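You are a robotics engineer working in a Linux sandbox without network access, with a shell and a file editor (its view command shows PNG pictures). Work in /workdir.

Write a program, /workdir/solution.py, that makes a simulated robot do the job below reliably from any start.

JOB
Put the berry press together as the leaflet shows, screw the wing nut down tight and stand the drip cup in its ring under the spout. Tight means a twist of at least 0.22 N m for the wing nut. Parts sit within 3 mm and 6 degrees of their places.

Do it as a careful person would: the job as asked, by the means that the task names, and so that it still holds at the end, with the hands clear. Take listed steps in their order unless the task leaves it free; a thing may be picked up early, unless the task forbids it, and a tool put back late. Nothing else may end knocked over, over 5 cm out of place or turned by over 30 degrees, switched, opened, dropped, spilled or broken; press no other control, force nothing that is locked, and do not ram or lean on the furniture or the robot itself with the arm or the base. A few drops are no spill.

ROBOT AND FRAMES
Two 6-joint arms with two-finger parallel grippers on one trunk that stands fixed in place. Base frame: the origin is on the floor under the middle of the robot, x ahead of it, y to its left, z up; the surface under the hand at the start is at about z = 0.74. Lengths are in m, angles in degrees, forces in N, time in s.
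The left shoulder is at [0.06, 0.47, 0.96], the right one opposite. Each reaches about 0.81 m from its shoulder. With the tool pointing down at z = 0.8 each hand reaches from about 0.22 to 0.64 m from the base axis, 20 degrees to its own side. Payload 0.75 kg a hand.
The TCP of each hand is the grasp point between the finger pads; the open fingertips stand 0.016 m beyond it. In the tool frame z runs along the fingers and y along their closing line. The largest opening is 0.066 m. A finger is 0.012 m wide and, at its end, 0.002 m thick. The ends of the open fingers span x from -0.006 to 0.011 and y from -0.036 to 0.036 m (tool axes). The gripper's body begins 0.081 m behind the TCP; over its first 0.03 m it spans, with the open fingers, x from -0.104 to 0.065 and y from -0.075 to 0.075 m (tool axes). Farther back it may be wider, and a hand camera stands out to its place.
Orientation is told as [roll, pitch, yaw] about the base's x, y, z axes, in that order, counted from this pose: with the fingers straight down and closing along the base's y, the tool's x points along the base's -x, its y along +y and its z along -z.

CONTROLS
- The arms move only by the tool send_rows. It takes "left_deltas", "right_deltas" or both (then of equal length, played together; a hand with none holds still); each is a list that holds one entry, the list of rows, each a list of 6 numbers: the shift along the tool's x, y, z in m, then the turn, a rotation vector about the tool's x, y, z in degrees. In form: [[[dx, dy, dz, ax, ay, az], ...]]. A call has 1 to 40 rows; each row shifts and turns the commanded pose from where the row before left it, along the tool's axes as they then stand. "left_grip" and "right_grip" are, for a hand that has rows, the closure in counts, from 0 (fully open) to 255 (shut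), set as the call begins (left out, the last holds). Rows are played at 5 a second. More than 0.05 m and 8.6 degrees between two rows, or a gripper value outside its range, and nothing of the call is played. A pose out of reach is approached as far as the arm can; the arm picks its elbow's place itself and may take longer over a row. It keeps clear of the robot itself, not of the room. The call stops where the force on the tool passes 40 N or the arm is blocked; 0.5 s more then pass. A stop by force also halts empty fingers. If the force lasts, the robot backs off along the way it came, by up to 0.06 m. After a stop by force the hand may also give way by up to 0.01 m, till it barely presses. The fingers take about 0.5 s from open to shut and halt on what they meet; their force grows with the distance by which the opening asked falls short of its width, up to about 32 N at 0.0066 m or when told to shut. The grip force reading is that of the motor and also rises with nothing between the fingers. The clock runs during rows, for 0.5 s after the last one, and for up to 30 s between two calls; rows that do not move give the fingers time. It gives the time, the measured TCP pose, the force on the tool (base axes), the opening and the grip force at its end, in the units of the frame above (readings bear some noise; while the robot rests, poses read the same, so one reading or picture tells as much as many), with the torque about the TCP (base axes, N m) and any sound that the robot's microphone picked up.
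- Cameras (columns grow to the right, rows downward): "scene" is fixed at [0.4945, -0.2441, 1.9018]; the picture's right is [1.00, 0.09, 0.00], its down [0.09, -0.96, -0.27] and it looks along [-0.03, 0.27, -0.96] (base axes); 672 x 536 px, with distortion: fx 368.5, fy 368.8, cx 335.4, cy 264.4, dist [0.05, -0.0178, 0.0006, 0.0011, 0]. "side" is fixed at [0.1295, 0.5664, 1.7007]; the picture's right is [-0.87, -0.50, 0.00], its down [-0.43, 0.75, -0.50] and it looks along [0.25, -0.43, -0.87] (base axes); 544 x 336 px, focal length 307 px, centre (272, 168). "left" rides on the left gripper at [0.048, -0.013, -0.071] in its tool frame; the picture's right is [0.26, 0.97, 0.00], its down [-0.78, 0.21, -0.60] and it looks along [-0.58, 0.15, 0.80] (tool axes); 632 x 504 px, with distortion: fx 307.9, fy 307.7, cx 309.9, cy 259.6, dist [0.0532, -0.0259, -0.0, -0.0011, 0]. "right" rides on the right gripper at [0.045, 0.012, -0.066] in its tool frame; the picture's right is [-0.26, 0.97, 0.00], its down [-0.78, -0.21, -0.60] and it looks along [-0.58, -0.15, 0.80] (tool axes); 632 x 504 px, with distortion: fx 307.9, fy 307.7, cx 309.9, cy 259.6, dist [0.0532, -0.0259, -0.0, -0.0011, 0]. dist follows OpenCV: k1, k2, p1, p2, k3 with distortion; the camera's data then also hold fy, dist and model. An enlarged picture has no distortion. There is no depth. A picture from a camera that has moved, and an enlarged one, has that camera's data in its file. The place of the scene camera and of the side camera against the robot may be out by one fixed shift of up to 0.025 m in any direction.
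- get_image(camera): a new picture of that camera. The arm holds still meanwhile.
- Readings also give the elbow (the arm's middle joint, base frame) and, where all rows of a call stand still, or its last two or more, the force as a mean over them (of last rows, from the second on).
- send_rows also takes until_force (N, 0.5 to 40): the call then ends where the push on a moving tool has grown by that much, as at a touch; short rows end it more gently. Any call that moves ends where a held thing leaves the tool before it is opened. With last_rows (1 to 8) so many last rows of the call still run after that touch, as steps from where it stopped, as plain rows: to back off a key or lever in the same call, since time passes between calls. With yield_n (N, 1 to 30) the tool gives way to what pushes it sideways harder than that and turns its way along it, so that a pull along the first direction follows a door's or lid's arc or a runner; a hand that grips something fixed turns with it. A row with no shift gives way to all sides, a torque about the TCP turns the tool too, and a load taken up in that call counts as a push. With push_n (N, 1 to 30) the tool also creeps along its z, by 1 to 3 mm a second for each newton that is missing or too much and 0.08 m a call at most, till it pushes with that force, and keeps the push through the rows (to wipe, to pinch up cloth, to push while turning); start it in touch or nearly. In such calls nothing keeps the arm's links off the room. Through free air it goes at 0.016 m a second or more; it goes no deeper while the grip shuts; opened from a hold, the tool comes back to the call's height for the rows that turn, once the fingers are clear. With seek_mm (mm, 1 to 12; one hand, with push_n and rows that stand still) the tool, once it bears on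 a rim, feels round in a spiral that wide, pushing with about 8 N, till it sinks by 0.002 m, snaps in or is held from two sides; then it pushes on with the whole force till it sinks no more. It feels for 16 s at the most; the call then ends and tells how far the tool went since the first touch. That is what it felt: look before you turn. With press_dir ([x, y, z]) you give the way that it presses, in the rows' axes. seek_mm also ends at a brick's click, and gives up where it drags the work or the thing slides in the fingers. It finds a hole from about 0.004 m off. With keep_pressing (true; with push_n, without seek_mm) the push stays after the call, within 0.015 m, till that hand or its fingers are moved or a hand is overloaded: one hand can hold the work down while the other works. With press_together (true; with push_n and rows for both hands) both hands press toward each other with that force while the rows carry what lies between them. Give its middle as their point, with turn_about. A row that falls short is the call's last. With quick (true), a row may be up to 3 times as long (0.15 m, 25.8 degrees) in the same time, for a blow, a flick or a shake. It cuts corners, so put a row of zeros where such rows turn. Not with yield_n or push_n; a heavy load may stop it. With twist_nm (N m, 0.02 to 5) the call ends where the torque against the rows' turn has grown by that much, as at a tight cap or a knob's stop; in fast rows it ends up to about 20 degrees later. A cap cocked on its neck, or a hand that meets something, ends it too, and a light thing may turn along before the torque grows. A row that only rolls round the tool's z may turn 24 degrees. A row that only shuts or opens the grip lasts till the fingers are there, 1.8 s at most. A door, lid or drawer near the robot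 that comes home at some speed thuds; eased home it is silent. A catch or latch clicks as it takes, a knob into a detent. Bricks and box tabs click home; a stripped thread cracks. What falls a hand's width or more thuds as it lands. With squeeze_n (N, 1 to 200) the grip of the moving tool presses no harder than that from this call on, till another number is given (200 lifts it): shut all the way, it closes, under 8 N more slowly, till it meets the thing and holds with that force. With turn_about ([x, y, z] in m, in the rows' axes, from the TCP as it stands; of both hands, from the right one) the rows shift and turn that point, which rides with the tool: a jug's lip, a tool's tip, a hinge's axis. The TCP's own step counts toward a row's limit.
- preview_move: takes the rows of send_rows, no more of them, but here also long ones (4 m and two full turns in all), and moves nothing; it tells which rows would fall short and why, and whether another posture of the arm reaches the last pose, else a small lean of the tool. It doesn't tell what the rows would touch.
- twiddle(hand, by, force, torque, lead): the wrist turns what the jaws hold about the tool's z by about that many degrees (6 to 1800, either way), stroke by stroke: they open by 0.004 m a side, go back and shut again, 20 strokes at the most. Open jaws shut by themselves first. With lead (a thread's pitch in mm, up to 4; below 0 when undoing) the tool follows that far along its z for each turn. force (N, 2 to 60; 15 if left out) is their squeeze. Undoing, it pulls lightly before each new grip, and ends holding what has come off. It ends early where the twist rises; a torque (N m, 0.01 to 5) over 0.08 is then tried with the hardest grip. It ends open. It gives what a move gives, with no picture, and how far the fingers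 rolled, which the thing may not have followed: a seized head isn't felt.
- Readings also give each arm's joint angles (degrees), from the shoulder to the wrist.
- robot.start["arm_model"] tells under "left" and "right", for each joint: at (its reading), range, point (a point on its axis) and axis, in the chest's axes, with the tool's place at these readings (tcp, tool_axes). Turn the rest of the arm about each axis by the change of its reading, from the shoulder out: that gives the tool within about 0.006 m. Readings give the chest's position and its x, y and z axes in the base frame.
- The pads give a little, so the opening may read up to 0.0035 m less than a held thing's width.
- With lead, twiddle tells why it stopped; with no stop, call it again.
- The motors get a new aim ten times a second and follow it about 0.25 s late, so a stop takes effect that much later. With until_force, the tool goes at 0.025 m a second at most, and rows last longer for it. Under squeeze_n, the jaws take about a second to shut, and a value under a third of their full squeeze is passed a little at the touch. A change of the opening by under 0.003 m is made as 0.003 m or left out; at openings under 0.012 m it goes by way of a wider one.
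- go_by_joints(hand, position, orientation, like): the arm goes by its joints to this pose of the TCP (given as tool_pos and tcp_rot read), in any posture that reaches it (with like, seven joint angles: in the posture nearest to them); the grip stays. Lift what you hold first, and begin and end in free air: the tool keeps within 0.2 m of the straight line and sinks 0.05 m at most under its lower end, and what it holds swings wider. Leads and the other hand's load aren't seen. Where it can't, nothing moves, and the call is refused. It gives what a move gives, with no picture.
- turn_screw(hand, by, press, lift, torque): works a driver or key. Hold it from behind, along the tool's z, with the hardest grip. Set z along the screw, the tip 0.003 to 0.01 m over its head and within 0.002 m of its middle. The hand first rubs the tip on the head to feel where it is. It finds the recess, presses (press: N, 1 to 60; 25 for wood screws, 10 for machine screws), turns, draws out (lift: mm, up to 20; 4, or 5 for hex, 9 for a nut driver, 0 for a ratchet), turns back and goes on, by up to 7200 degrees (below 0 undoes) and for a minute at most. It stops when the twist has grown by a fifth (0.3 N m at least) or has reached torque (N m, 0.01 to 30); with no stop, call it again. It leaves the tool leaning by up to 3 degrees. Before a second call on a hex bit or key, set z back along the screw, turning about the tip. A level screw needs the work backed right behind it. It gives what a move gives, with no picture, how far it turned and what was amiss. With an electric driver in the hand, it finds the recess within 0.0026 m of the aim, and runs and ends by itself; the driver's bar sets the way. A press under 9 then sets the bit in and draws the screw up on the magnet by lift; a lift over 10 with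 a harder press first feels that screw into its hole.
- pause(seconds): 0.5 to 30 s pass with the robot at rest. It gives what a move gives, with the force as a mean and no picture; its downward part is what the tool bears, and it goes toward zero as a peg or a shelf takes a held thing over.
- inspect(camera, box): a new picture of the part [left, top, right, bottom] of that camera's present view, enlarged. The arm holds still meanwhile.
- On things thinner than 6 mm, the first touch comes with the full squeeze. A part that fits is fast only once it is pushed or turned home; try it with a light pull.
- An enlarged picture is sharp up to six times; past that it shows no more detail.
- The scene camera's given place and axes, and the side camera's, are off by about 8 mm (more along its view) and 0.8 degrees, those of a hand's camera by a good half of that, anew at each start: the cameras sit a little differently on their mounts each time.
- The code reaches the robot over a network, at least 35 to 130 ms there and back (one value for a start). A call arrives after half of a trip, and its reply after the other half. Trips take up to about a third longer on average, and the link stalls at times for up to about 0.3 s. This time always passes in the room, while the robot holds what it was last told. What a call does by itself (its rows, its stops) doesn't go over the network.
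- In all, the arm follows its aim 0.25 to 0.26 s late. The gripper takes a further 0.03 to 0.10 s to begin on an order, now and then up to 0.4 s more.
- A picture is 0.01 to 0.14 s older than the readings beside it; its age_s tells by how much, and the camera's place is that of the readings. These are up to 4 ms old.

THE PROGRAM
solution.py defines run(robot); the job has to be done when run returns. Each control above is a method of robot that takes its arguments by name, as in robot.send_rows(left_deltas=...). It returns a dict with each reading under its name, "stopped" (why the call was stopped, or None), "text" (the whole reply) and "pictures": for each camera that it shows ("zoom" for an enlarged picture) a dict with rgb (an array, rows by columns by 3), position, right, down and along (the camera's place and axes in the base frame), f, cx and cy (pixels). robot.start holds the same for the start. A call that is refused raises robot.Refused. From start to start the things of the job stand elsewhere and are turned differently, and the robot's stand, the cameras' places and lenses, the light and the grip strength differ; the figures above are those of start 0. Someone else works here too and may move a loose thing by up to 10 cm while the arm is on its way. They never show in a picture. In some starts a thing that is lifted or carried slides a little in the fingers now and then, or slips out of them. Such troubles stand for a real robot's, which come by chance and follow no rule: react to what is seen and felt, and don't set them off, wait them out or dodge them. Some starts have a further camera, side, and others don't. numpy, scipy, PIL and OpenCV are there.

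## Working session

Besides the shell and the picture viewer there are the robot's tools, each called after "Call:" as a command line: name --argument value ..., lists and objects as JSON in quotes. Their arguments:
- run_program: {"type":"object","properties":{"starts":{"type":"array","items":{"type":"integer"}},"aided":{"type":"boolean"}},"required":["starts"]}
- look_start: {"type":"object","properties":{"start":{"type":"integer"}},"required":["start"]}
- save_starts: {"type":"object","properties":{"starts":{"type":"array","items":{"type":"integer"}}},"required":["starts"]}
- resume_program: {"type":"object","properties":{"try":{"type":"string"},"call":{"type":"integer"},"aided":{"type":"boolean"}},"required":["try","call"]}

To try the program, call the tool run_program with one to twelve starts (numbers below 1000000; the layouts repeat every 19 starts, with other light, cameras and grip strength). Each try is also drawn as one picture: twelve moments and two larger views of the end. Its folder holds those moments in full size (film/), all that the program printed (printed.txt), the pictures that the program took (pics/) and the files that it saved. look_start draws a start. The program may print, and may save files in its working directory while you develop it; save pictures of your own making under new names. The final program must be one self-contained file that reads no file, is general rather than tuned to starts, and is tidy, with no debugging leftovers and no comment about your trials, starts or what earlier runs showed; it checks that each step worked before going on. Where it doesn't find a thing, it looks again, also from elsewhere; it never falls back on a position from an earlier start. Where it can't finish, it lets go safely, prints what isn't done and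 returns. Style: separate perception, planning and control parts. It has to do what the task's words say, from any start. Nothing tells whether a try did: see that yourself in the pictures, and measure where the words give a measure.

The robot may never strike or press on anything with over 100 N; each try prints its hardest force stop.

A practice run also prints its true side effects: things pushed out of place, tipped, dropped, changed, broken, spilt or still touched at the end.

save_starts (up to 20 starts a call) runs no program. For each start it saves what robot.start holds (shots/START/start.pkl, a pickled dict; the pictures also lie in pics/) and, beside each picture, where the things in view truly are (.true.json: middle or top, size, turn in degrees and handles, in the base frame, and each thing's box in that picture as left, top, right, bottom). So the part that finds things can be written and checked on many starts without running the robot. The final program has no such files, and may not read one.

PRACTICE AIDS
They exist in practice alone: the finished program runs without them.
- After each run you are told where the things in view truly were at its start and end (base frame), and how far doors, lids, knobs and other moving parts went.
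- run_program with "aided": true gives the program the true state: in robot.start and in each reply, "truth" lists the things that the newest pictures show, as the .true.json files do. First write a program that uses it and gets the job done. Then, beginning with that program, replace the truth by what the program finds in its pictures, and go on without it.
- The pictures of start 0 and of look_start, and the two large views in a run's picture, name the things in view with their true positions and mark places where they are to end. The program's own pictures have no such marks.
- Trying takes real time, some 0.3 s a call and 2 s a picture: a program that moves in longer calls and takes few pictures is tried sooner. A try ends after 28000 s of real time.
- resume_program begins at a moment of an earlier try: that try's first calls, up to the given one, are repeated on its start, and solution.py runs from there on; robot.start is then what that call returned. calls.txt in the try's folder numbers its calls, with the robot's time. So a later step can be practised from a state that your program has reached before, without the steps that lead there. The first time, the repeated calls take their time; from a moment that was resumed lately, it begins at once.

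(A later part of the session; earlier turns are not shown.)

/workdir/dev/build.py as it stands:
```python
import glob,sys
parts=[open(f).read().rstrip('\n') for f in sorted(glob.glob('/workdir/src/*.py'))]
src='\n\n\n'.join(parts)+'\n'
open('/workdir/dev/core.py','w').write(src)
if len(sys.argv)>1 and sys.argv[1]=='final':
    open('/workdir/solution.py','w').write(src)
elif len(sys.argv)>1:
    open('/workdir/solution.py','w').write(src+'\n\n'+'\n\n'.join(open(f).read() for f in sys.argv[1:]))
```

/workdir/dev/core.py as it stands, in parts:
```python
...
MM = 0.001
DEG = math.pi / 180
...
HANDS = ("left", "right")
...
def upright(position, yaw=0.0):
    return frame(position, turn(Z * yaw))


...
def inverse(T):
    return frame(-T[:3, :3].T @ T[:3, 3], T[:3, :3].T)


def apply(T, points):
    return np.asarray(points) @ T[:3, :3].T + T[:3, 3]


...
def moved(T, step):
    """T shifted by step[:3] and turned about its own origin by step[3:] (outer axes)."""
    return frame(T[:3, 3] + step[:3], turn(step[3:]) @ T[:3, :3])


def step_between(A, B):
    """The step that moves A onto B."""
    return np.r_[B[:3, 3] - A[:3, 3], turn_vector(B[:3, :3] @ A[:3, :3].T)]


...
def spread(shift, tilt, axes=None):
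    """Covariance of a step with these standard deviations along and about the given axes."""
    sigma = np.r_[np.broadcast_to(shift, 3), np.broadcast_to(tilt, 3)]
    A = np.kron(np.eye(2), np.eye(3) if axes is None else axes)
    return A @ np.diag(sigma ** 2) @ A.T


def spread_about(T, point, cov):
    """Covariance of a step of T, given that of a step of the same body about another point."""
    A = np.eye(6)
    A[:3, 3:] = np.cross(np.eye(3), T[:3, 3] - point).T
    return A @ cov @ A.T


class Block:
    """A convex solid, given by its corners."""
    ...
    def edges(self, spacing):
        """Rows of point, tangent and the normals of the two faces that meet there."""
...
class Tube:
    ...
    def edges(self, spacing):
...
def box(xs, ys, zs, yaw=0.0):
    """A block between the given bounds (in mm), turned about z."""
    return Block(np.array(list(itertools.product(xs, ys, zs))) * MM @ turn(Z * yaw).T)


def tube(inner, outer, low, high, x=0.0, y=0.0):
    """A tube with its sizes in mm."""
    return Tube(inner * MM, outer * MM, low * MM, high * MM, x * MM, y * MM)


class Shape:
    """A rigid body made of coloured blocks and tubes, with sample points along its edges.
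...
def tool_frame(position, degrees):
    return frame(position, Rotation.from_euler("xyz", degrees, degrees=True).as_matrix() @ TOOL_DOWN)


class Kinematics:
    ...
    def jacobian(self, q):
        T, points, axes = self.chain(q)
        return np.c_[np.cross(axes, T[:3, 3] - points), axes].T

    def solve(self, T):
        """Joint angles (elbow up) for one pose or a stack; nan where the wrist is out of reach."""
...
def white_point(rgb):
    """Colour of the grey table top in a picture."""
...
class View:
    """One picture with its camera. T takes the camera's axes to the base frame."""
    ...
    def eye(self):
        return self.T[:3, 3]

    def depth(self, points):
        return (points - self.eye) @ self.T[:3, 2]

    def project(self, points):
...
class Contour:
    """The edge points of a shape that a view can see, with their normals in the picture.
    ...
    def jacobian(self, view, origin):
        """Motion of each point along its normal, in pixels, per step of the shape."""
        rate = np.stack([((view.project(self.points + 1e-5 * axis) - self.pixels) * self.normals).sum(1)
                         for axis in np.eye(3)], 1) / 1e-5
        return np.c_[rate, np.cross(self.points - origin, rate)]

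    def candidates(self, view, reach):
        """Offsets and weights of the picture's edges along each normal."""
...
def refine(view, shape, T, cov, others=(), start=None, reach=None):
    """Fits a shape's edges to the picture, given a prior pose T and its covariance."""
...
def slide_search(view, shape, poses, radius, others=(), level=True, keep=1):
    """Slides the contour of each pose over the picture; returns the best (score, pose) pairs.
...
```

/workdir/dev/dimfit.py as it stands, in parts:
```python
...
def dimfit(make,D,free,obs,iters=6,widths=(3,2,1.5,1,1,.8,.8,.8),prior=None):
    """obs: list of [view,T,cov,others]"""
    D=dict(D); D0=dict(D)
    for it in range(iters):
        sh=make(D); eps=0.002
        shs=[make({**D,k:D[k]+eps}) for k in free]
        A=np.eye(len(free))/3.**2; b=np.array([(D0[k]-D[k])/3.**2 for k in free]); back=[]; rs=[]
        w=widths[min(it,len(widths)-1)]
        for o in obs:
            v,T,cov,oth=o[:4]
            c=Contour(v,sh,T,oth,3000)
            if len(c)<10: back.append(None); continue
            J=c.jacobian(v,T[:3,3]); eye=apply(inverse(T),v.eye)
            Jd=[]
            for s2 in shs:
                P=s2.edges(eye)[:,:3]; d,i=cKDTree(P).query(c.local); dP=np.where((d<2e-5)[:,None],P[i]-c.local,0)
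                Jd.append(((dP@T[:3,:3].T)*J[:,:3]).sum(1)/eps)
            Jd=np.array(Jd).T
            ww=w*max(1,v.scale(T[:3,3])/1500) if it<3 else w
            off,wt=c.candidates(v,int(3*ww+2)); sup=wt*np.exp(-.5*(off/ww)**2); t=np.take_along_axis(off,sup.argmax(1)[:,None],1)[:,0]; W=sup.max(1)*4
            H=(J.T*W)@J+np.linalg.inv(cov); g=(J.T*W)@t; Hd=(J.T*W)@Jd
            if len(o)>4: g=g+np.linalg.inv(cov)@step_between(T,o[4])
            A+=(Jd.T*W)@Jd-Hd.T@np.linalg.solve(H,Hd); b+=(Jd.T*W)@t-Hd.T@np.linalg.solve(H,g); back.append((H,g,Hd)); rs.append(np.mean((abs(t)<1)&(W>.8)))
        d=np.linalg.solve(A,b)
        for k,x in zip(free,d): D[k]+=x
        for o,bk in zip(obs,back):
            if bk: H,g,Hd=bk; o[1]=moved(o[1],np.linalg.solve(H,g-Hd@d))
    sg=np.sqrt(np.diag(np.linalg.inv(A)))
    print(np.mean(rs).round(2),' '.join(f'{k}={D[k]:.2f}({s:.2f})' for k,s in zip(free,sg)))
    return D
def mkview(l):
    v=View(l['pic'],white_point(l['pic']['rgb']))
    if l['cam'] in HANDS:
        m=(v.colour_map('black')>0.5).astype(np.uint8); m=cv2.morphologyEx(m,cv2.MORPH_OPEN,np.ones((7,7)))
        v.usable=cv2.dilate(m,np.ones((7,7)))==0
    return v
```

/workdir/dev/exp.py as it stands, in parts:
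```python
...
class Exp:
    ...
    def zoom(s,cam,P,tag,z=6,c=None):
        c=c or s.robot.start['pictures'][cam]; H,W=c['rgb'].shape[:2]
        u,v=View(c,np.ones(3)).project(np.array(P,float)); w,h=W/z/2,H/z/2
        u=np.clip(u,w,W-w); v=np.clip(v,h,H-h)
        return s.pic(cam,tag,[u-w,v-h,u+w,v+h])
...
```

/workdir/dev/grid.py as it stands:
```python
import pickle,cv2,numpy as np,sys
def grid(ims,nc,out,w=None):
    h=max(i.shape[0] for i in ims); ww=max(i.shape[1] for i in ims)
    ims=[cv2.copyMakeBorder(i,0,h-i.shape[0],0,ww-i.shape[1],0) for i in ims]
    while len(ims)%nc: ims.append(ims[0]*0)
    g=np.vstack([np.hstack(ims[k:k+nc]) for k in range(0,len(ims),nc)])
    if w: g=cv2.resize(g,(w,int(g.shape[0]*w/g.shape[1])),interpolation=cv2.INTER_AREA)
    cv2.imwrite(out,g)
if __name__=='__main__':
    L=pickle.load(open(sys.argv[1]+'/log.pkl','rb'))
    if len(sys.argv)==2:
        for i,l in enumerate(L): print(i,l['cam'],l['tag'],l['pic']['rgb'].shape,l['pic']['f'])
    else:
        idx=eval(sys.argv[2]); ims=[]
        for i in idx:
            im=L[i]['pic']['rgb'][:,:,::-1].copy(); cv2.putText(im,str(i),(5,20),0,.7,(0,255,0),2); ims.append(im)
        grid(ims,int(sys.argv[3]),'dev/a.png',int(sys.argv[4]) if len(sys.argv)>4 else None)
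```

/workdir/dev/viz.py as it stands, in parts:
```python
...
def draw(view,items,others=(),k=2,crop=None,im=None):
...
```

```bash
cd /workdir && cat > dev/bundle.py <<'EOF'
from core import *
from scipy.spatial import cKDTree
def bundle(D,free,poses,obs,widths=(3,2,1.5,1,1,.8,.8,.8),dsig=3.,bias=False):
    """poses: list of [T,cov,prior]; obs: list of (view,pose index,make,others)"""
    D=dict(D); D0=dict(D); nf=len(free); n=nf+6*len(poses)
    for it,w in enumerate(widths):
        A=np.zeros((n,n)); b=np.zeros(n); A[:nf,:nf]=np.eye(nf)/dsig**2; b[:nf]=[(D0[k]-D[k])/dsig**2 for k in free]
        for i,(T,cov,P) in enumerate(poses):
            s=slice(nf+6*i,nf+6*i+6); I=np.linalg.inv(cov); A[s,s]+=I; b[s]+=I@step_between(T,P)
        eps=0.002; cache={}; rs=[]
        for v,i,make,oth in obs:
            if make not in cache: cache[make]=(make(D),[make({**D,k:D[k]+eps}) if k!='bias' else None for k in free])
            sh,shs=cache[make]; T=poses[i][0]
            c=Contour(v,sh,T,oth,1500)
            if len(c)<10: continue
            J=c.jacobian(v,T[:3,3]); eye=apply(inverse(T),v.eye); Jd=[]
            for s2 in shs:
                if s2 is None: Jd.append(np.zeros(len(c))); continue
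                P=s2.edges(eye)[:,:3]; d,j=cKDTree(P).query(c.local); dP=np.where((d<2e-5)[:,None],P[j]-c.local,0)
                Jd.append(((dP@T[:3,:3].T)*J[:,:3]).sum(1)/eps)
            F=np.zeros((len(c),n)); F[:,:nf]=np.array(Jd).T.reshape(len(c),nf); F[:,nf+6*i:nf+6*i+6]=J
            off,wt=c.candidates(v,int(3*w+2)); sup=wt*np.exp(-.5*(off/w)**2); t=np.take_along_axis(off,sup.argmax(1)[:,None],1)[:,0]; W=sup.max(1)*4
            A+=(F.T*W)@F; b+=(F.T*W)@t; rs.append(np.mean((abs(t)<1)&(W>.8)))
        d=np.linalg.solve(A,b)
        for k,x in zip(free,d): D[k]+=float(x)
        for i,p in enumerate(poses): p[0]=moved(p[0],d[nf+6*i:nf+6*i+6])
    sg=np.sqrt(np.diag(np.linalg.inv(A)))
    print(np.mean(rs).round(2),' '.join(f'{k}={D[k]:.2f}({s:.2f})' for k,s in zip(free,sg)))
    return D
EOF
cat > dev/fingerfit.py <<'EOF'
import sys; sys.path.insert(0,'dev')
from bundle import *; from viz import *
import functools
D=dict(xa=-2,xb=9,yi=0,yo=0.8,Xa=-21,Xb=18,Yi=5.2,Yo=22.5,Yo2=22.5,yo2=0.8)
def mk(w):
    def make(d):
        S=[]
        for s in (-1,1):
            c=[(x,s*(w/2+y),16) for x in (d['xa'],d['xb']) for y in (d['yi'],d['yo'])]+[(x,s*(w/2+y),-36) for x in (d['Xa'],d['Xb']) for y in (d['Yi'],d['Yo'])]
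            S.append(Block(np.array(c)*MM))
        return Shape({'black':S},1.5*MM,lambda p:p[:,2]>-22)
    return make
poses=[];obs=[]
for run in ('006_start18','006_start7','006_start3'):
    L=pickle.load(open(f'runs/{run}/log.pkl','rb'))
    for h in HANDS:
        F=[l for l in L if l['tag']=='fingers' and l['cam']==h][:4]
        O=[]
        for l in F:
            T=tool_frame(l['r'][h+'_tool_pos'],l['r'][h+'_tcp_rot']); v=View(l['pic'],white_point(l['pic']['rgb'])); v.T=inverse(T)@v.T if not O else O[0][0].T
            O.append((v,len(poses),mk(l['r'][h+'_width']*1000),()))
        cov=spread_about(np.eye(4),O[0][0].eye,spread(4*MM,0.5*DEG))
        f=refine(O[0][0],O[0][2](D),np.eye(4),cov,reach=30); f=refine(O[0][0],O[0][2](D),np.eye(4),cov,start=f.T,reach=12)
        print(run,h,(O[0][0].eye*1000).round(1),(step_between(np.eye(4),f.T)*np.r_[[1000]*3,[57.3]*3]).round(1),f.quality)
        poses.append([f.T,cov,np.eye(4)]); obs+=O
free=['xa','xb','yi','yo','Xa','Xb','Yi','Yo']
D=bundle(D,free,poses,obs,(8,6,4,3,2,1.5,1,1))
D=bundle(D,free,poses,obs,(2,1,1))
for p,o in zip(poses,obs[::4]):
    E=inverse(p[0])@o[0].T; print((E[:3,3]*1000).round(1),(step_between(o[0].T,E)*np.r_[[1000]*3,[57.3]*3]).round(1))
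grid([draw(o[0],[(o[2](D),poses[o[1]][0],(0,255,0))],k=1.5) for o in (obs[0],obs[3],obs[12],obs[14])],2,'dev/a.png')
EOF
export OMP_NUM_THREADS=1; python3 dev/build.py; time python3 dev/fingerfit.py
```

```text
006_start18 left [ 48.2 -12.2 -71.2] [-1.  -0.4 -2.3 -0.2 -1.4  0.4] 0.9758064516129032
006_start18 right [ 47.6  13.1 -71.2] [-2.5 -1.   5.1  0.1 -1.4 -0.4] 0.9605357487299127
006_start7 left [ 47.8 -12.4 -71.3] [ 3.  -1.5 -3.1  0.2 -1.9  0.2] 1.0
006_start7 right [ 47.5  12.3 -71.3] [-0.4  1.1 -1.  -0.3 -1.7  0.4] 0.9772277348519604
006_start3 left [ 48.4 -13.1 -71. ] [ 1.4  0.9 -1.2 -0.1 -1.8  0.2] 0.9838709677419355
006_start3 right [ 47.8  12.8 -71.4] [ 2.1  2.9  1.1 -0.2 -1.7  0.1] 0.9464357710512664
0.98 xa=-1.43(1.12) xb=8.28(1.12) yi=-0.01(0.02) yo=1.71(0.06) Xa=-20.05(1.11) Xb=18.68(1.11) Yi=5.09(0.04) Yo=24.51(0.15)
0.98 xa=-1.23(1.12) xb=8.48(1.12) yi=-0.01(0.02) yo=1.71(0.06) Xa=-19.85(1.11) Xb=18.88(1.11) Yi=5.09(0.04) Yo=24.51(0.15)
[ 49.7 -11.2 -69.4] [ 1.5  1.1  1.7  0.5 -0.1 -0.1]
[ 50.5  14.  -76.8] [ 2.9  1.  -5.6 -0.2  0.   0.3]
[ 44.7 -11.  -69.3] [-3.1  1.3  2.1 -0.1  0.5 -0.1]
[ 48.2  11.1 -71.1] [ 0.7 -1.2  0.2  0.3  0.3 -0.5]
[ 47.  -13.6 -70.6] [-1.3 -0.4  0.4  0.3  0.3  0. ]
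[ 45.7   9.7 -73.3] [-2.1 -3.1 -1.9  0.1  0.3 -0.3]
real	0m16.853s
user	0m16.235s
sys	0m0.404s
```

View /workdir/dev/a.png

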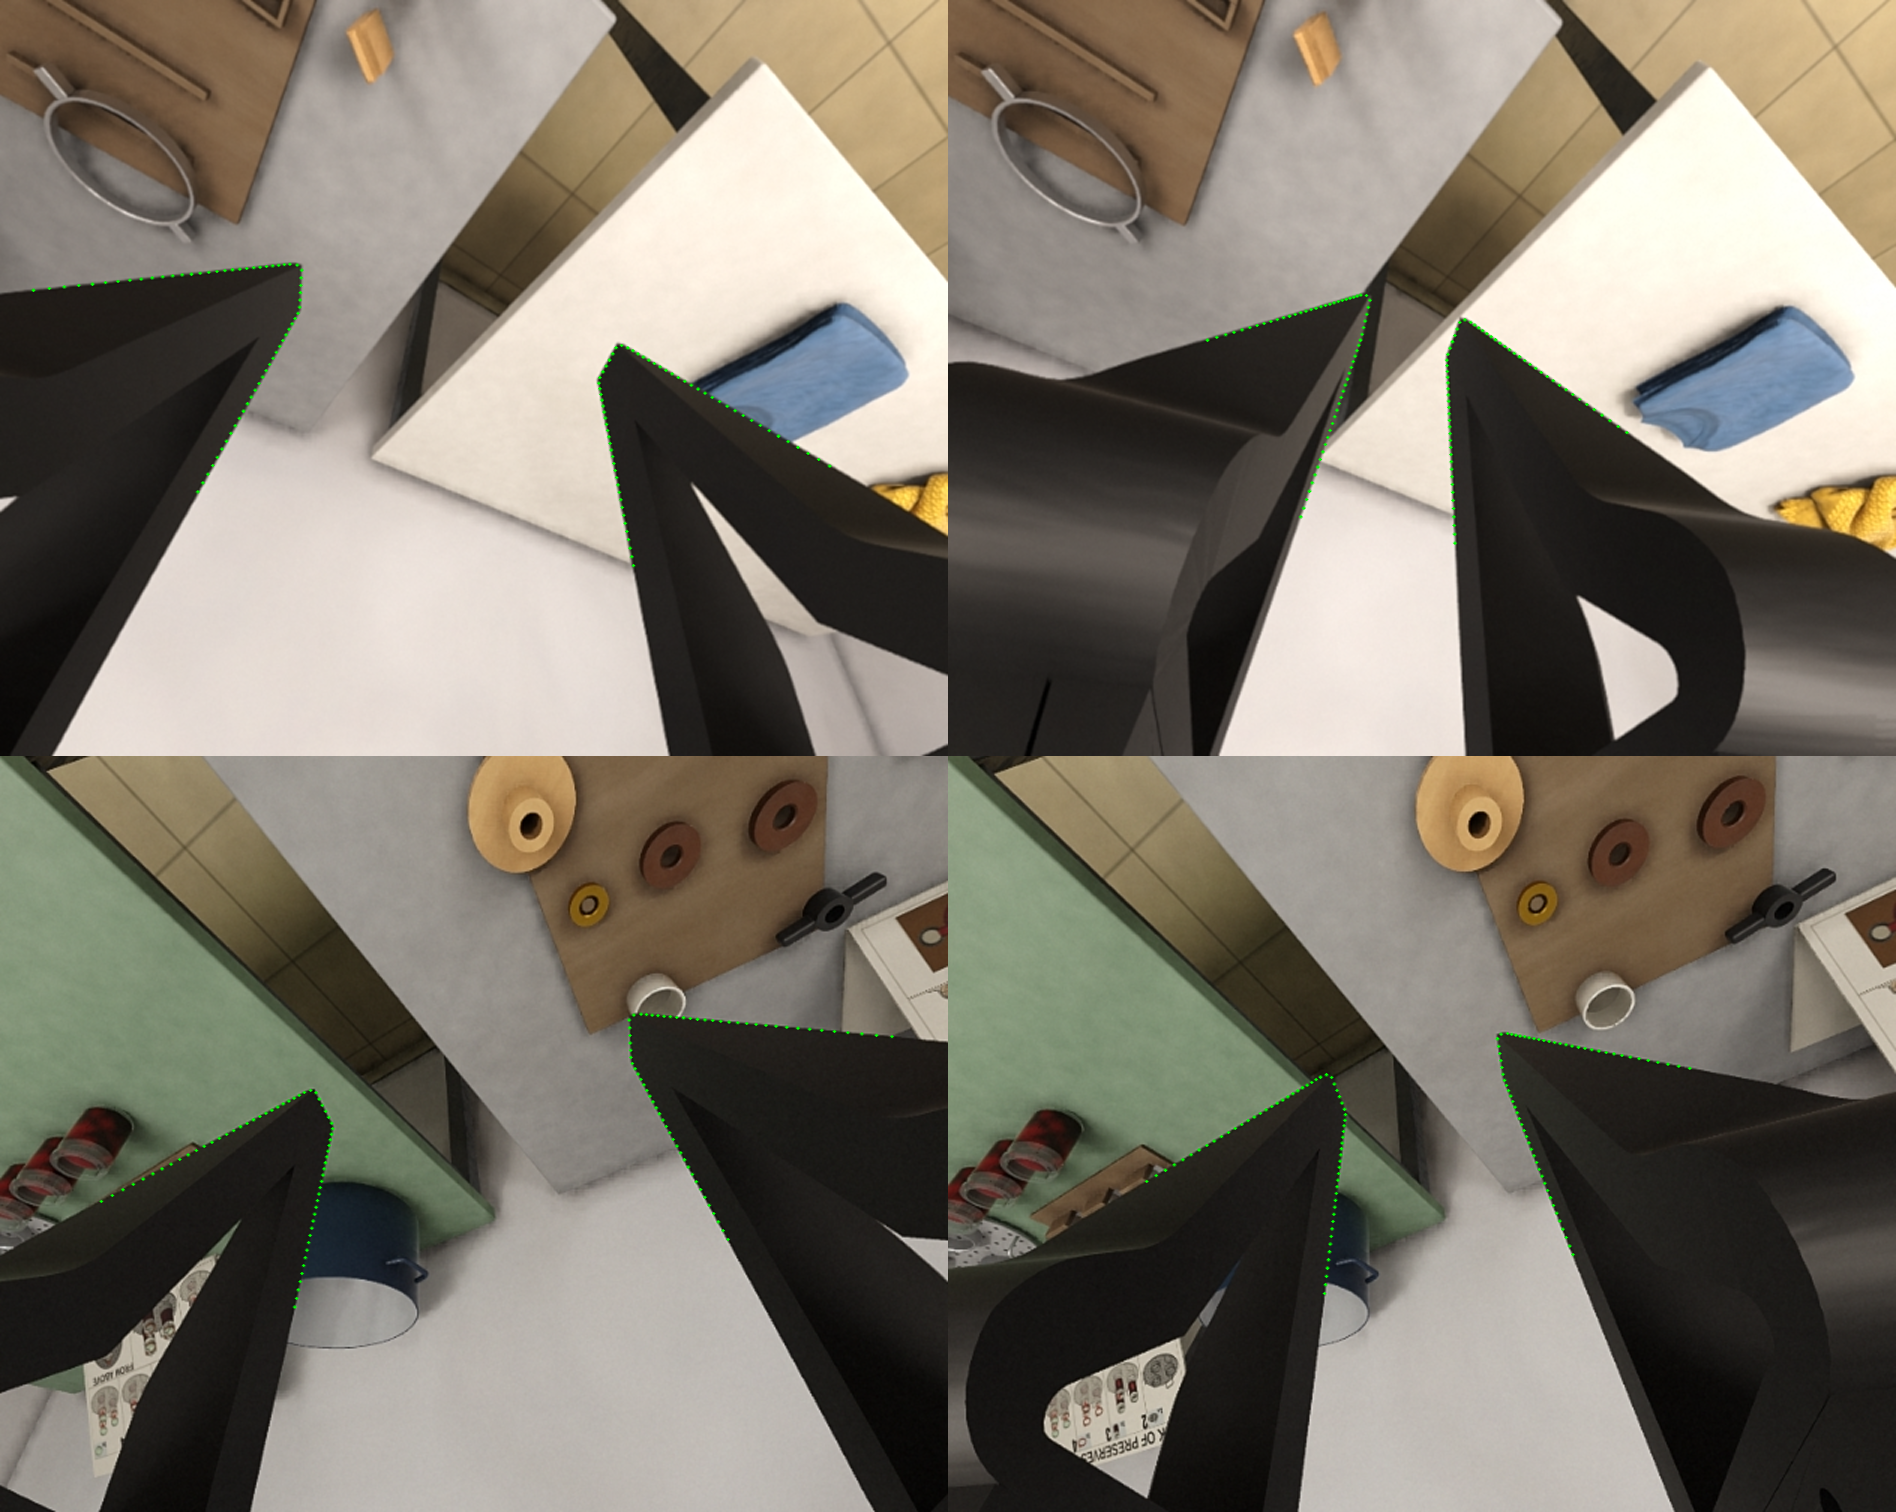

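```bash
cd /workdir && ls runs/008_start0/pics | head -50 | tr '\n' ' '; python3 - <<'EOF'
import glob,cv2,sys
sys.path.insert(0,'dev')
from grid import grid
F=sorted(glob.glob('runs/008_start0/pics/*zoom*.png'))+sorted(glob.glob('runs/008_start7/pics/*zoom*.png'))
F=F or sorted(glob.glob('runs/008_start0/pics/*zoom*'))
print(len(F))
ims=[cv2.imread(f) for f in F]
grid(ims[:15]+ims[22:27],5,'dev/a.png',1900)
EOF
```

```text
000_left.json 000_left.png 000_right.json 000_right.png 000_scene.json 000_scene.png 000_side.json 000_side.png 004_scene.json 004_scene.png 009_right.json 009_right.png 010_zoom.json 010_zoom.png 015_right.json 015_right.png 016_zoom.json 016_zoom.png 021_right.json 021_right.png 022_zoom.json 022_zoom.png 027_right.json 027_right.png 028_zoom.json 028_zoom.png 033_right.json 033_right.png 034_zoom.json 034_zoom.png 039_right.json 039_right.png 040_zoom.json 040_zoom.png 048_left.json 048_left.png 049_zoom.json 049_zoom.png 054_left.json 054_left.png 055_zoom.json 055_zoom.png 060_left.json 060_left.png 061_zoom.json 061_zoom.png 066_left.json 066_left.png 067_zoom.json 067_zoom.png 40
```

View /workdir/dev/a.png

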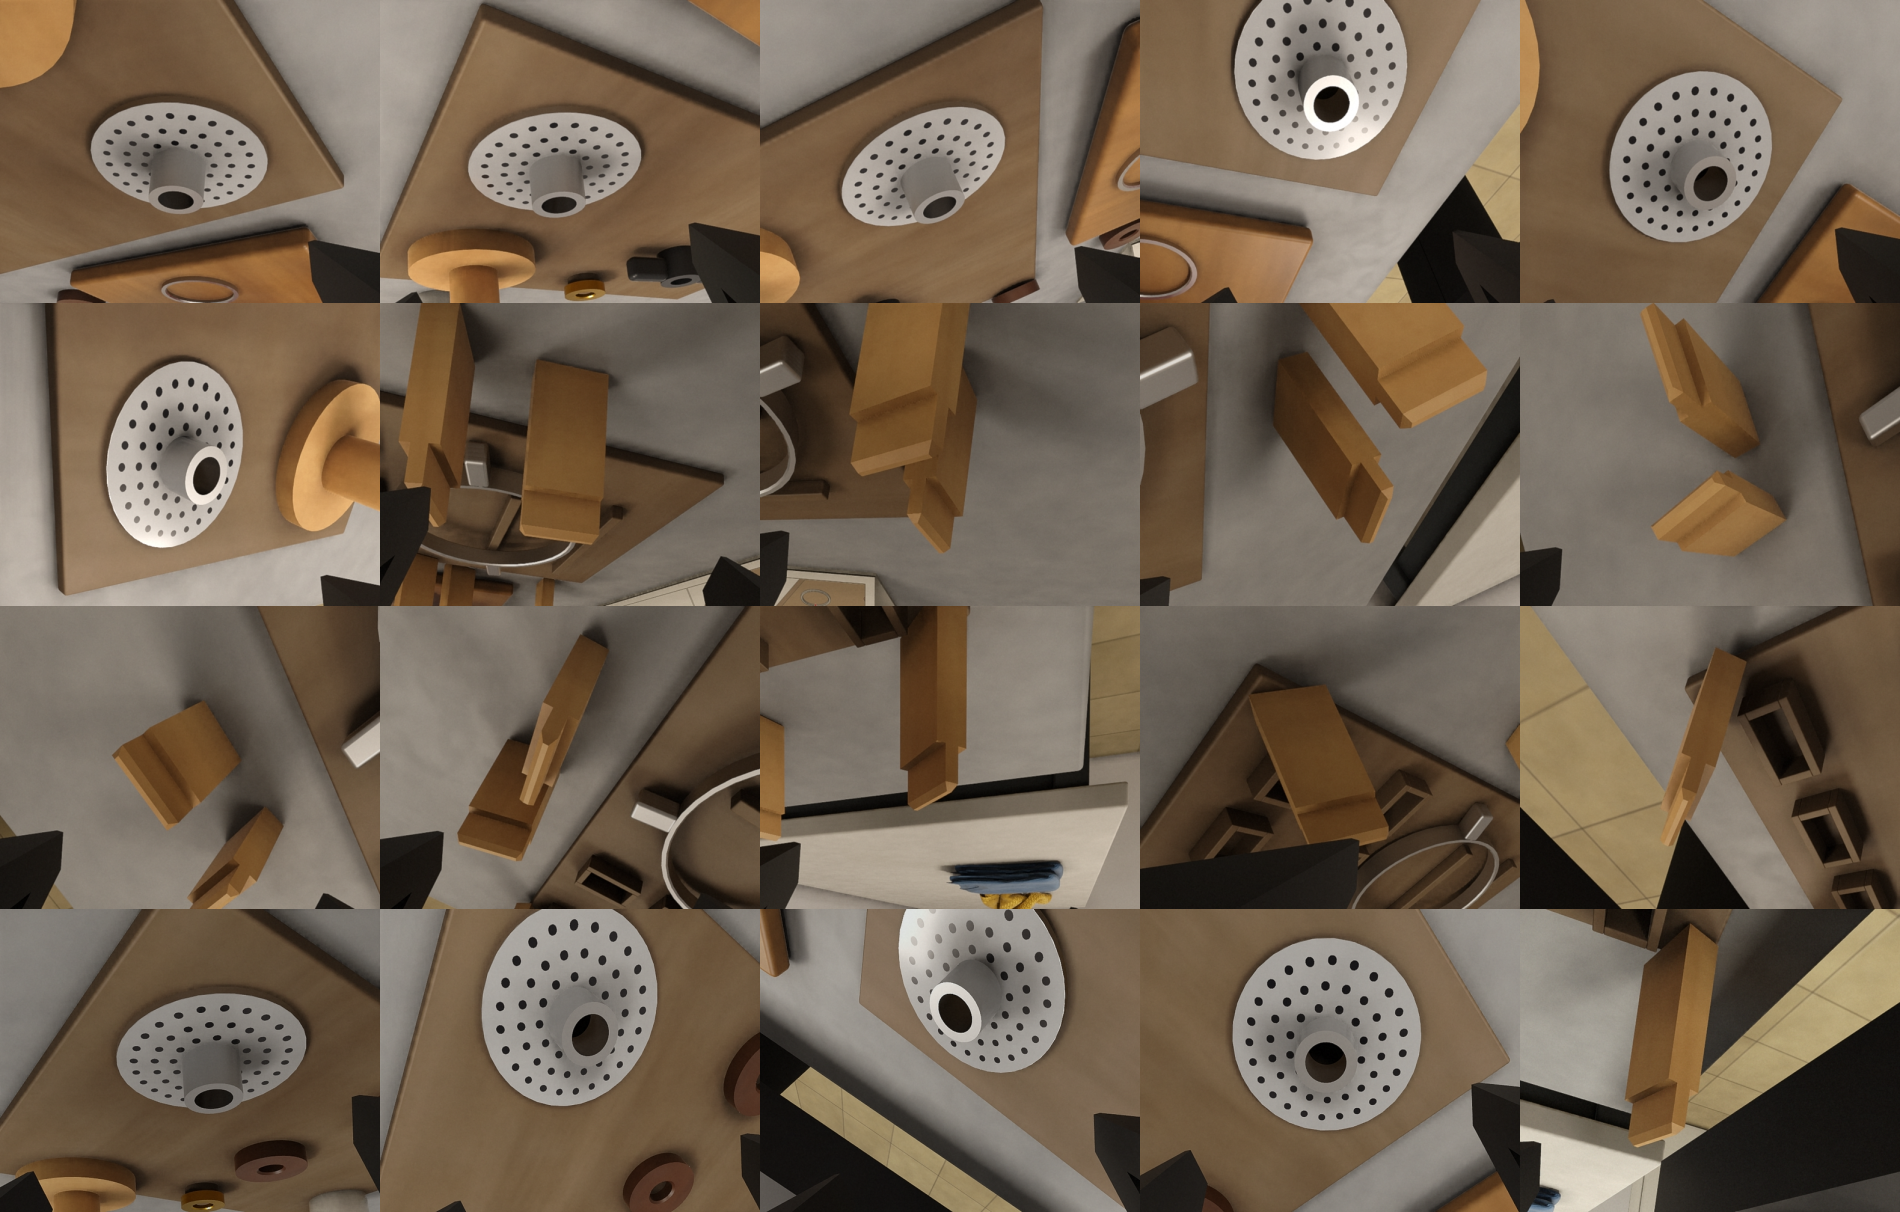

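```bash
cd /workdir && cat > dev/partfit.py <<'EOF'
import sys; sys.path.insert(0,'dev')
from bundle import *; from viz import *
from dimfit import mkview
def stave(d):
    t,w,c=d['t'],d['w'],d['c']
    tongue=[(x*t,y*w,z) for x in(-1,1) for y in(-1,1) for z in (d['s']-1,78-d['ch'])]+[(x*(t-c),y*(w-c),78) for x in(-1,1) for y in(-1,1)]
    return Shape({'wood':[box((-d['a'],d['a']),(-16,16),(0,d['s'])),Block(np.array(tongue)*MM)]},2*MM)
M={'basket stave':(stave,dict(a=7,s=64,t=3.5,w=14.5,c=1.5,ch=2.5),['a','s','t','w','c','ch']),
'sieve disc':(lambda d:Shape({'steel':[tube(0,42,0,d['h']),tube(d['ri'],d['r'],d['h']-1,d['H'])]},2*MM),dict(h=3,r=13,ri=9,H=22),['h','r','ri','H']),
'press plate':(lambda d:Shape({'wood':[tube(0,44,0,d['h']),tube(d['ri'],d['r'],d['h']-1,d['H'])]},2*MM),dict(h=12,r=16,ri=9,H=60),['h','r','ri','H']),
'spacer block':(lambda d:Shape({'brown':[tube(d['ri'],25,0,d['H'])]},2*MM),dict(ri=9,H=11),['ri','H']),
'thrust washer':(lambda d:Shape({'brass':[tube(d['ri'],18,0,d['H'])]},2*MM),dict(ri=9,H=8),['ri','H']),
'drip cup':(lambda d:Shape({'pale':[tube(d['ri'],27,0,d['H']),tube(0,d['ri']+1,0,3)]},2*MM),dict(ri=24,H=34),['ri','H']),
'steel hoop':(lambda d:Shape({'steel':[tube(d['ri'],64.5,0,d['H'])]+[box((s*63,s*d['L']),(-d['w'],d['w']),(d['z0'],d['z1'])) for s in(-1,1)]},2*MM),dict(ri=61.5,H=14,L=88,w=6,z0=1,z1=13),['ri','H','L','w','z0','z1']),
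'wing nut':(lambda d:Shape({'black':[tube(d['ri'],d['r'],0,d['H'])]+[box((s*14,s*46),(-d['w'],d['w']),(d['z0'],d['z1'])) for s in(-1,1)]},2*MM),dict(ri=8,r=16,H=22,w=5,z0=6,z1=23),['ri','r','H','w','z0','z1'])}
if __name__=='__main__':
  views=[]
  for run in ('007_start0','007_start18'):
    for l in pickle.load(open(f'runs/{run}/log.pkl','rb')):
        if l['tag']=='wide': views.append(l)
  ims=[]
  for name in sys.argv[1:] or M:
    make,D,free=M[name]; sh=make(D); poses=[];obs=[]
    for l in views:
        v=None
        for t in l['truth']:
            if t['name']!=name or t['tilt']>11: continue
            T=upright(np.array(t['centre'])-Z*t['size'][2]/2,t['yaw']*DEG); v0=View(l['pic'],np.ones(3)) if 'v0' not in l else l['v0']; l['v0']=v0
            u=v0.project(np.array(t['centre']))
            if not(0.05<v0.depth(np.array(t['centre']))<0.3 and 60<u[0]<570 and 40<u[1]<210): continue
            if v is None: v=mkview(l) if name!='wing nut' else View(l['pic'],white_point(l['pic']['rgb']))
            r=slide_search(v,sh,[T],0.025,level=False)
            if not r: continue
            cov=spread(8*MM,(3+t['tilt'])*DEG); f=refine(v,sh,T,cov,start=r[0][1],reach=10); f=refine(v,sh,T,cov,start=f.T,reach=4)
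            if f.quality>0.55 and f.seen>0.4 and len(obs)<24: obs.append((v,len(poses),make,())); poses.append([f.T,cov,T])
    print(name,len(obs))
    if not obs: continue
    D=bundle(D,free,poses,obs); sh=make(D)
    o=sorted(obs,key=lambda o:o[0].depth(poses[o[1]][0][:3,3]))[:3]
    ims+=[draw(o[0],[(sh,poses[o[1]][0],(0,255,0))],k=3 if 'hoop' not in name else 1.5,crop=380) for o in o]
  grid(ims,6,'dev/a.png',1900)
EOF
export OMP_NUM_THREADS=1; time python3 dev/partfit.py
```

```text
basket stave 24
0.7 a=7.09(0.03) s=66.15(0.07) t=3.14(0.03) w=15.70(0.04) c=0.03(0.03) ch=2.57(2.11)
sieve disc 17
0.94 h=-0.00(0.03) r=12.96(0.02) ri=7.54(0.03) H=18.94(0.04)
press plate 11
0.83 h=13.80(0.04) r=16.92(0.02) ri=8.01(0.04) H=59.65(0.06)
spacer block 20
0.78 ri=8.10(0.03) H=10.14(0.04)
thrust washer 23
0.76 ri=8.03(0.02) H=8.26(0.04)
drip cup 17
0.86 ri=23.40(0.02) H=32.43(0.08)
steel hoop 6
0.75 ri=60.22(0.02) H=12.15(0.04) L=87.10(0.06) w=5.94(0.03) z0=-0.44(0.10) z1=11.19(0.07)
wing nut 6
0.67 ri=8.03(0.04) r=16.09(0.04) H=24.00(0.15) w=5.26(0.03) z0=8.17(0.17) z1=22.32(0.14)
real	0m30.373s
user	0m28.048s
sys	0m2.269s
```

View /workdir/dev/a.png

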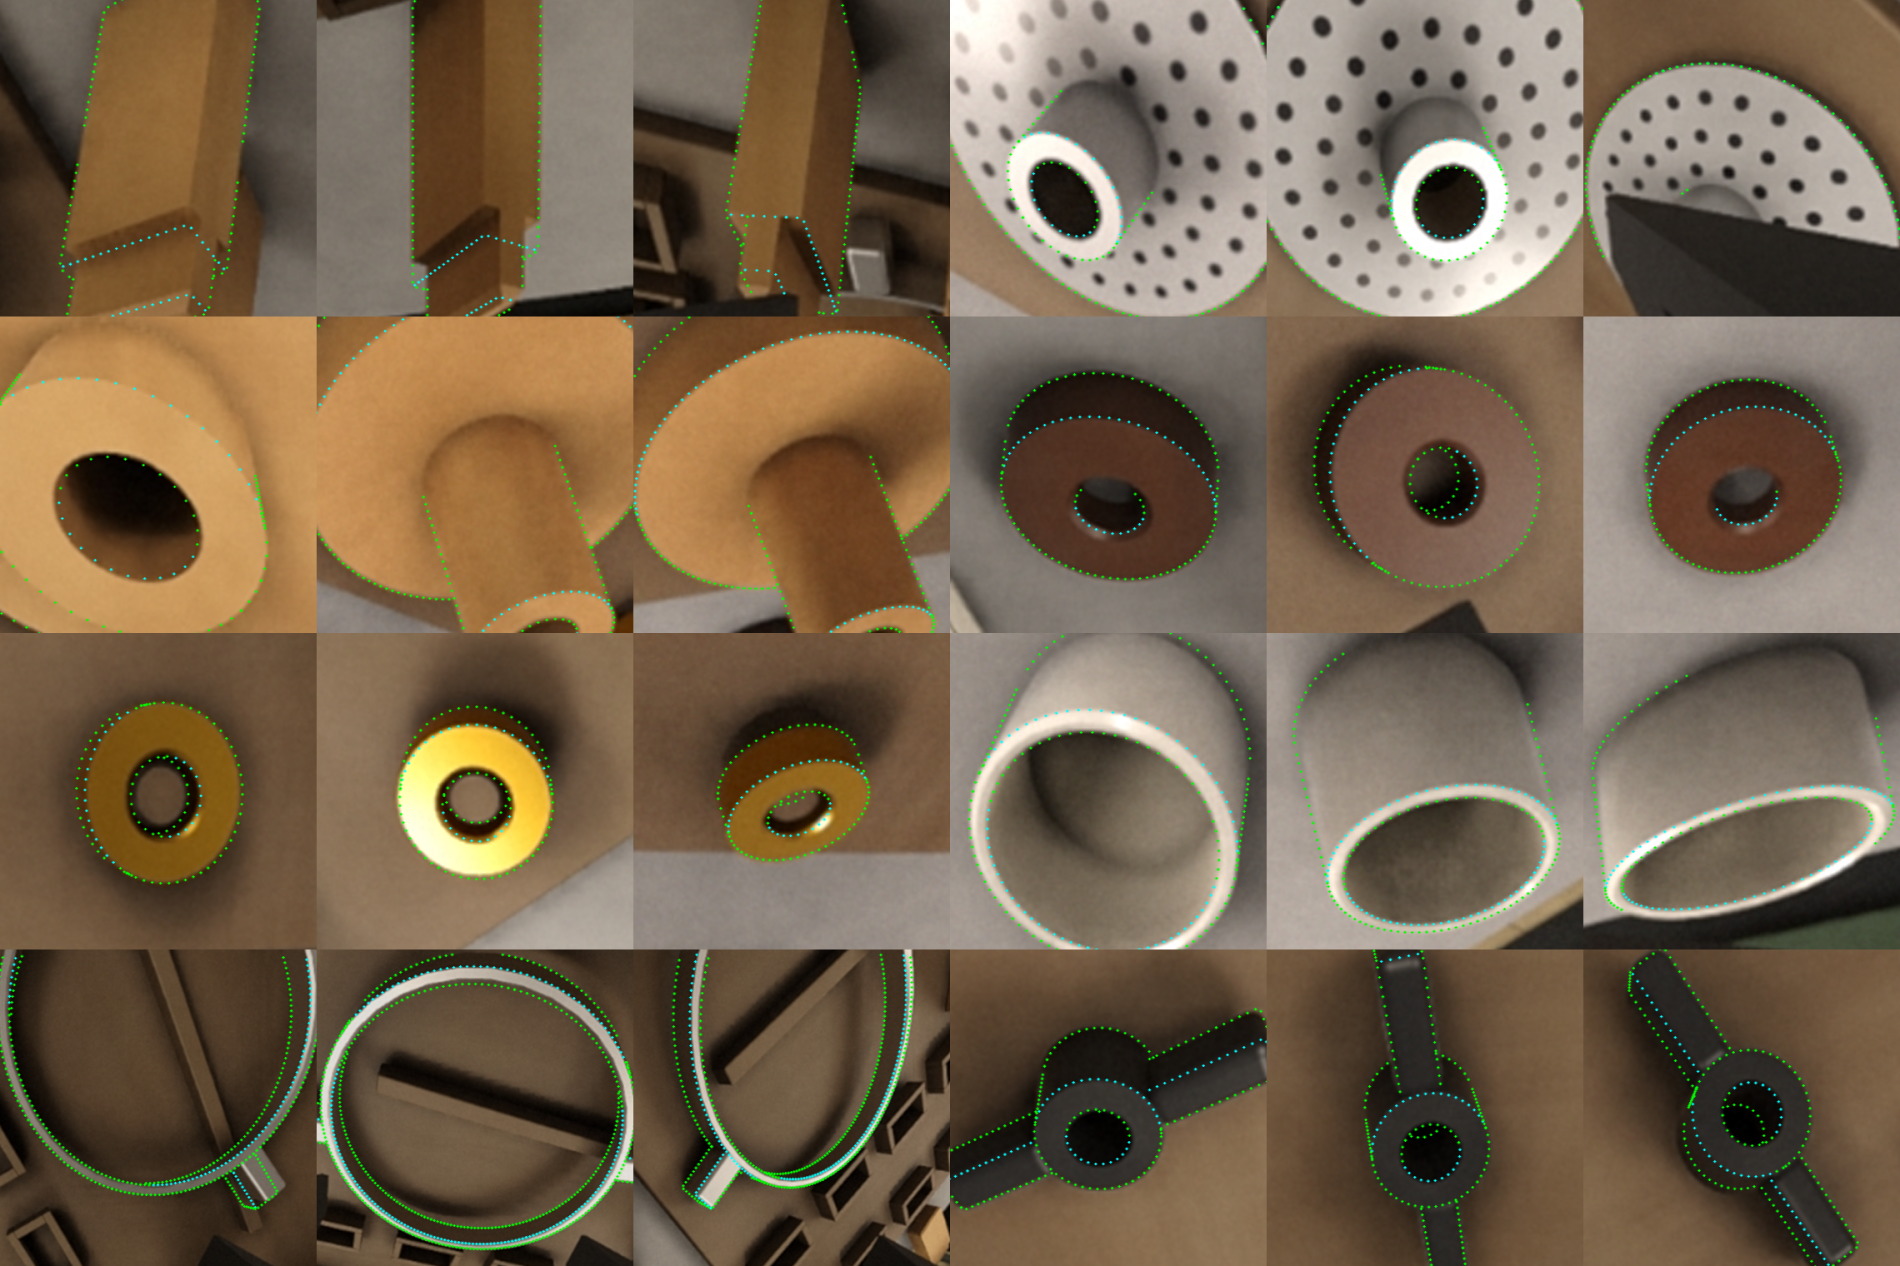

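```bash
cd /workdir && cat > dev/stavefit.py <<'EOF'
import sys; sys.path.insert(0,'dev')
from partfit import *
import glob,json
def stave(d):
    t,w,c=d['t'],d['w'],d['c']
    tongue=[(x*t,y*w,z) for x in(-1,1) for y in(-1,1) for z in (d['s']-1,78-d['ch'])]+[(x*(t-c),y*(w-d['c2']),78) for x in(-1,1) for y in(-1,1)]
    return Shape({'wood':[box((-d['a'],d['a']),(-16,16),(0,d['s'])),Block(np.array(tongue)*MM)]},1.5*MM)
D=dict(a=7,s=62,t=3,w=15.9,c=1.,c2=1.5,ch=2.5); sh=stave(D); poses=[];obs=[]
for run,st in (('008_start0',0),('008_start7',7)):
    tr=json.load(open(glob.glob(f'shots/{st}/pics/*scene.true.json')[0]))['things']
    for f in sorted(glob.glob(f'runs/{run}/pics/*zoom.png'))[6:12]:
        pic=json.load(open(f[:-3]+'json')); pic['rgb']=cv2.imread(f)[:,:,::-1].copy()
        if 'f' not in pic: print(pic.keys())
        v=View(pic,white_point(pic['rgb']))
        for t in tr:
            if t['name']!='basket stave' or t['tilt']: continue
            T=upright(np.array(t['centre'])-Z*0.039,t['yaw']*DEG); u=v.project(np.array(t['centre']))
            if not(v.depth(T[:3,3])>0 and abs(u[0]-316)<60 and abs(u[1]-252)<60): continue
            r=slide_search(v,sh,[T],0.025,level=False)
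            cov=spread(6*MM,3*DEG); g=refine(v,sh,T,cov,start=r[0][1],reach=20); g=refine(v,sh,T,cov,start=g.T,reach=8); print(f,g.quality)
            if g.quality>0.4: obs.append((v,len(poses),stave,())); poses.append([g.T,cov,T])
D=bundle(D,list(D),poses,obs,(4,3,2,1.5,1,1)); sh=stave(D)
grid([draw(o[0],[(sh,poses[o[1]][0],(0,255,0))],k=1.7,crop=620) for o in obs[:6]],3,'dev/a.png',1860)
EOF
export OMP_NUM_THREADS=1; time python3 dev/stavefit.py
```

```text
runs/008_start0/pics/049_zoom.png 0.7171007498905907
runs/008_start0/pics/055_zoom.png 0.4933992407550933
runs/008_start0/pics/061_zoom.png 0.7259090315450804
runs/008_start0/pics/074_zoom.png 0.731890168150037
runs/008_start7/pics/049_zoom.png 0.6617147317726989
runs/008_start7/pics/055_zoom.png 0.7488733592400956
runs/008_start7/pics/061_zoom.png 0.46684140609607344
runs/008_start7/pics/073_zoom.png 0.6503997229669207
runs/008_start7/pics/079_zoom.png 0.6910037862074315
0.68 a=7.10(0.02) s=60.90(0.03) t=3.00(0.02) w=15.96(0.02) c=0.65(0.03) c2=1.17(0.07) ch=1.79(0.07)
real	0m2.647s
user	0m2.275s
sys	0m0.236s
```

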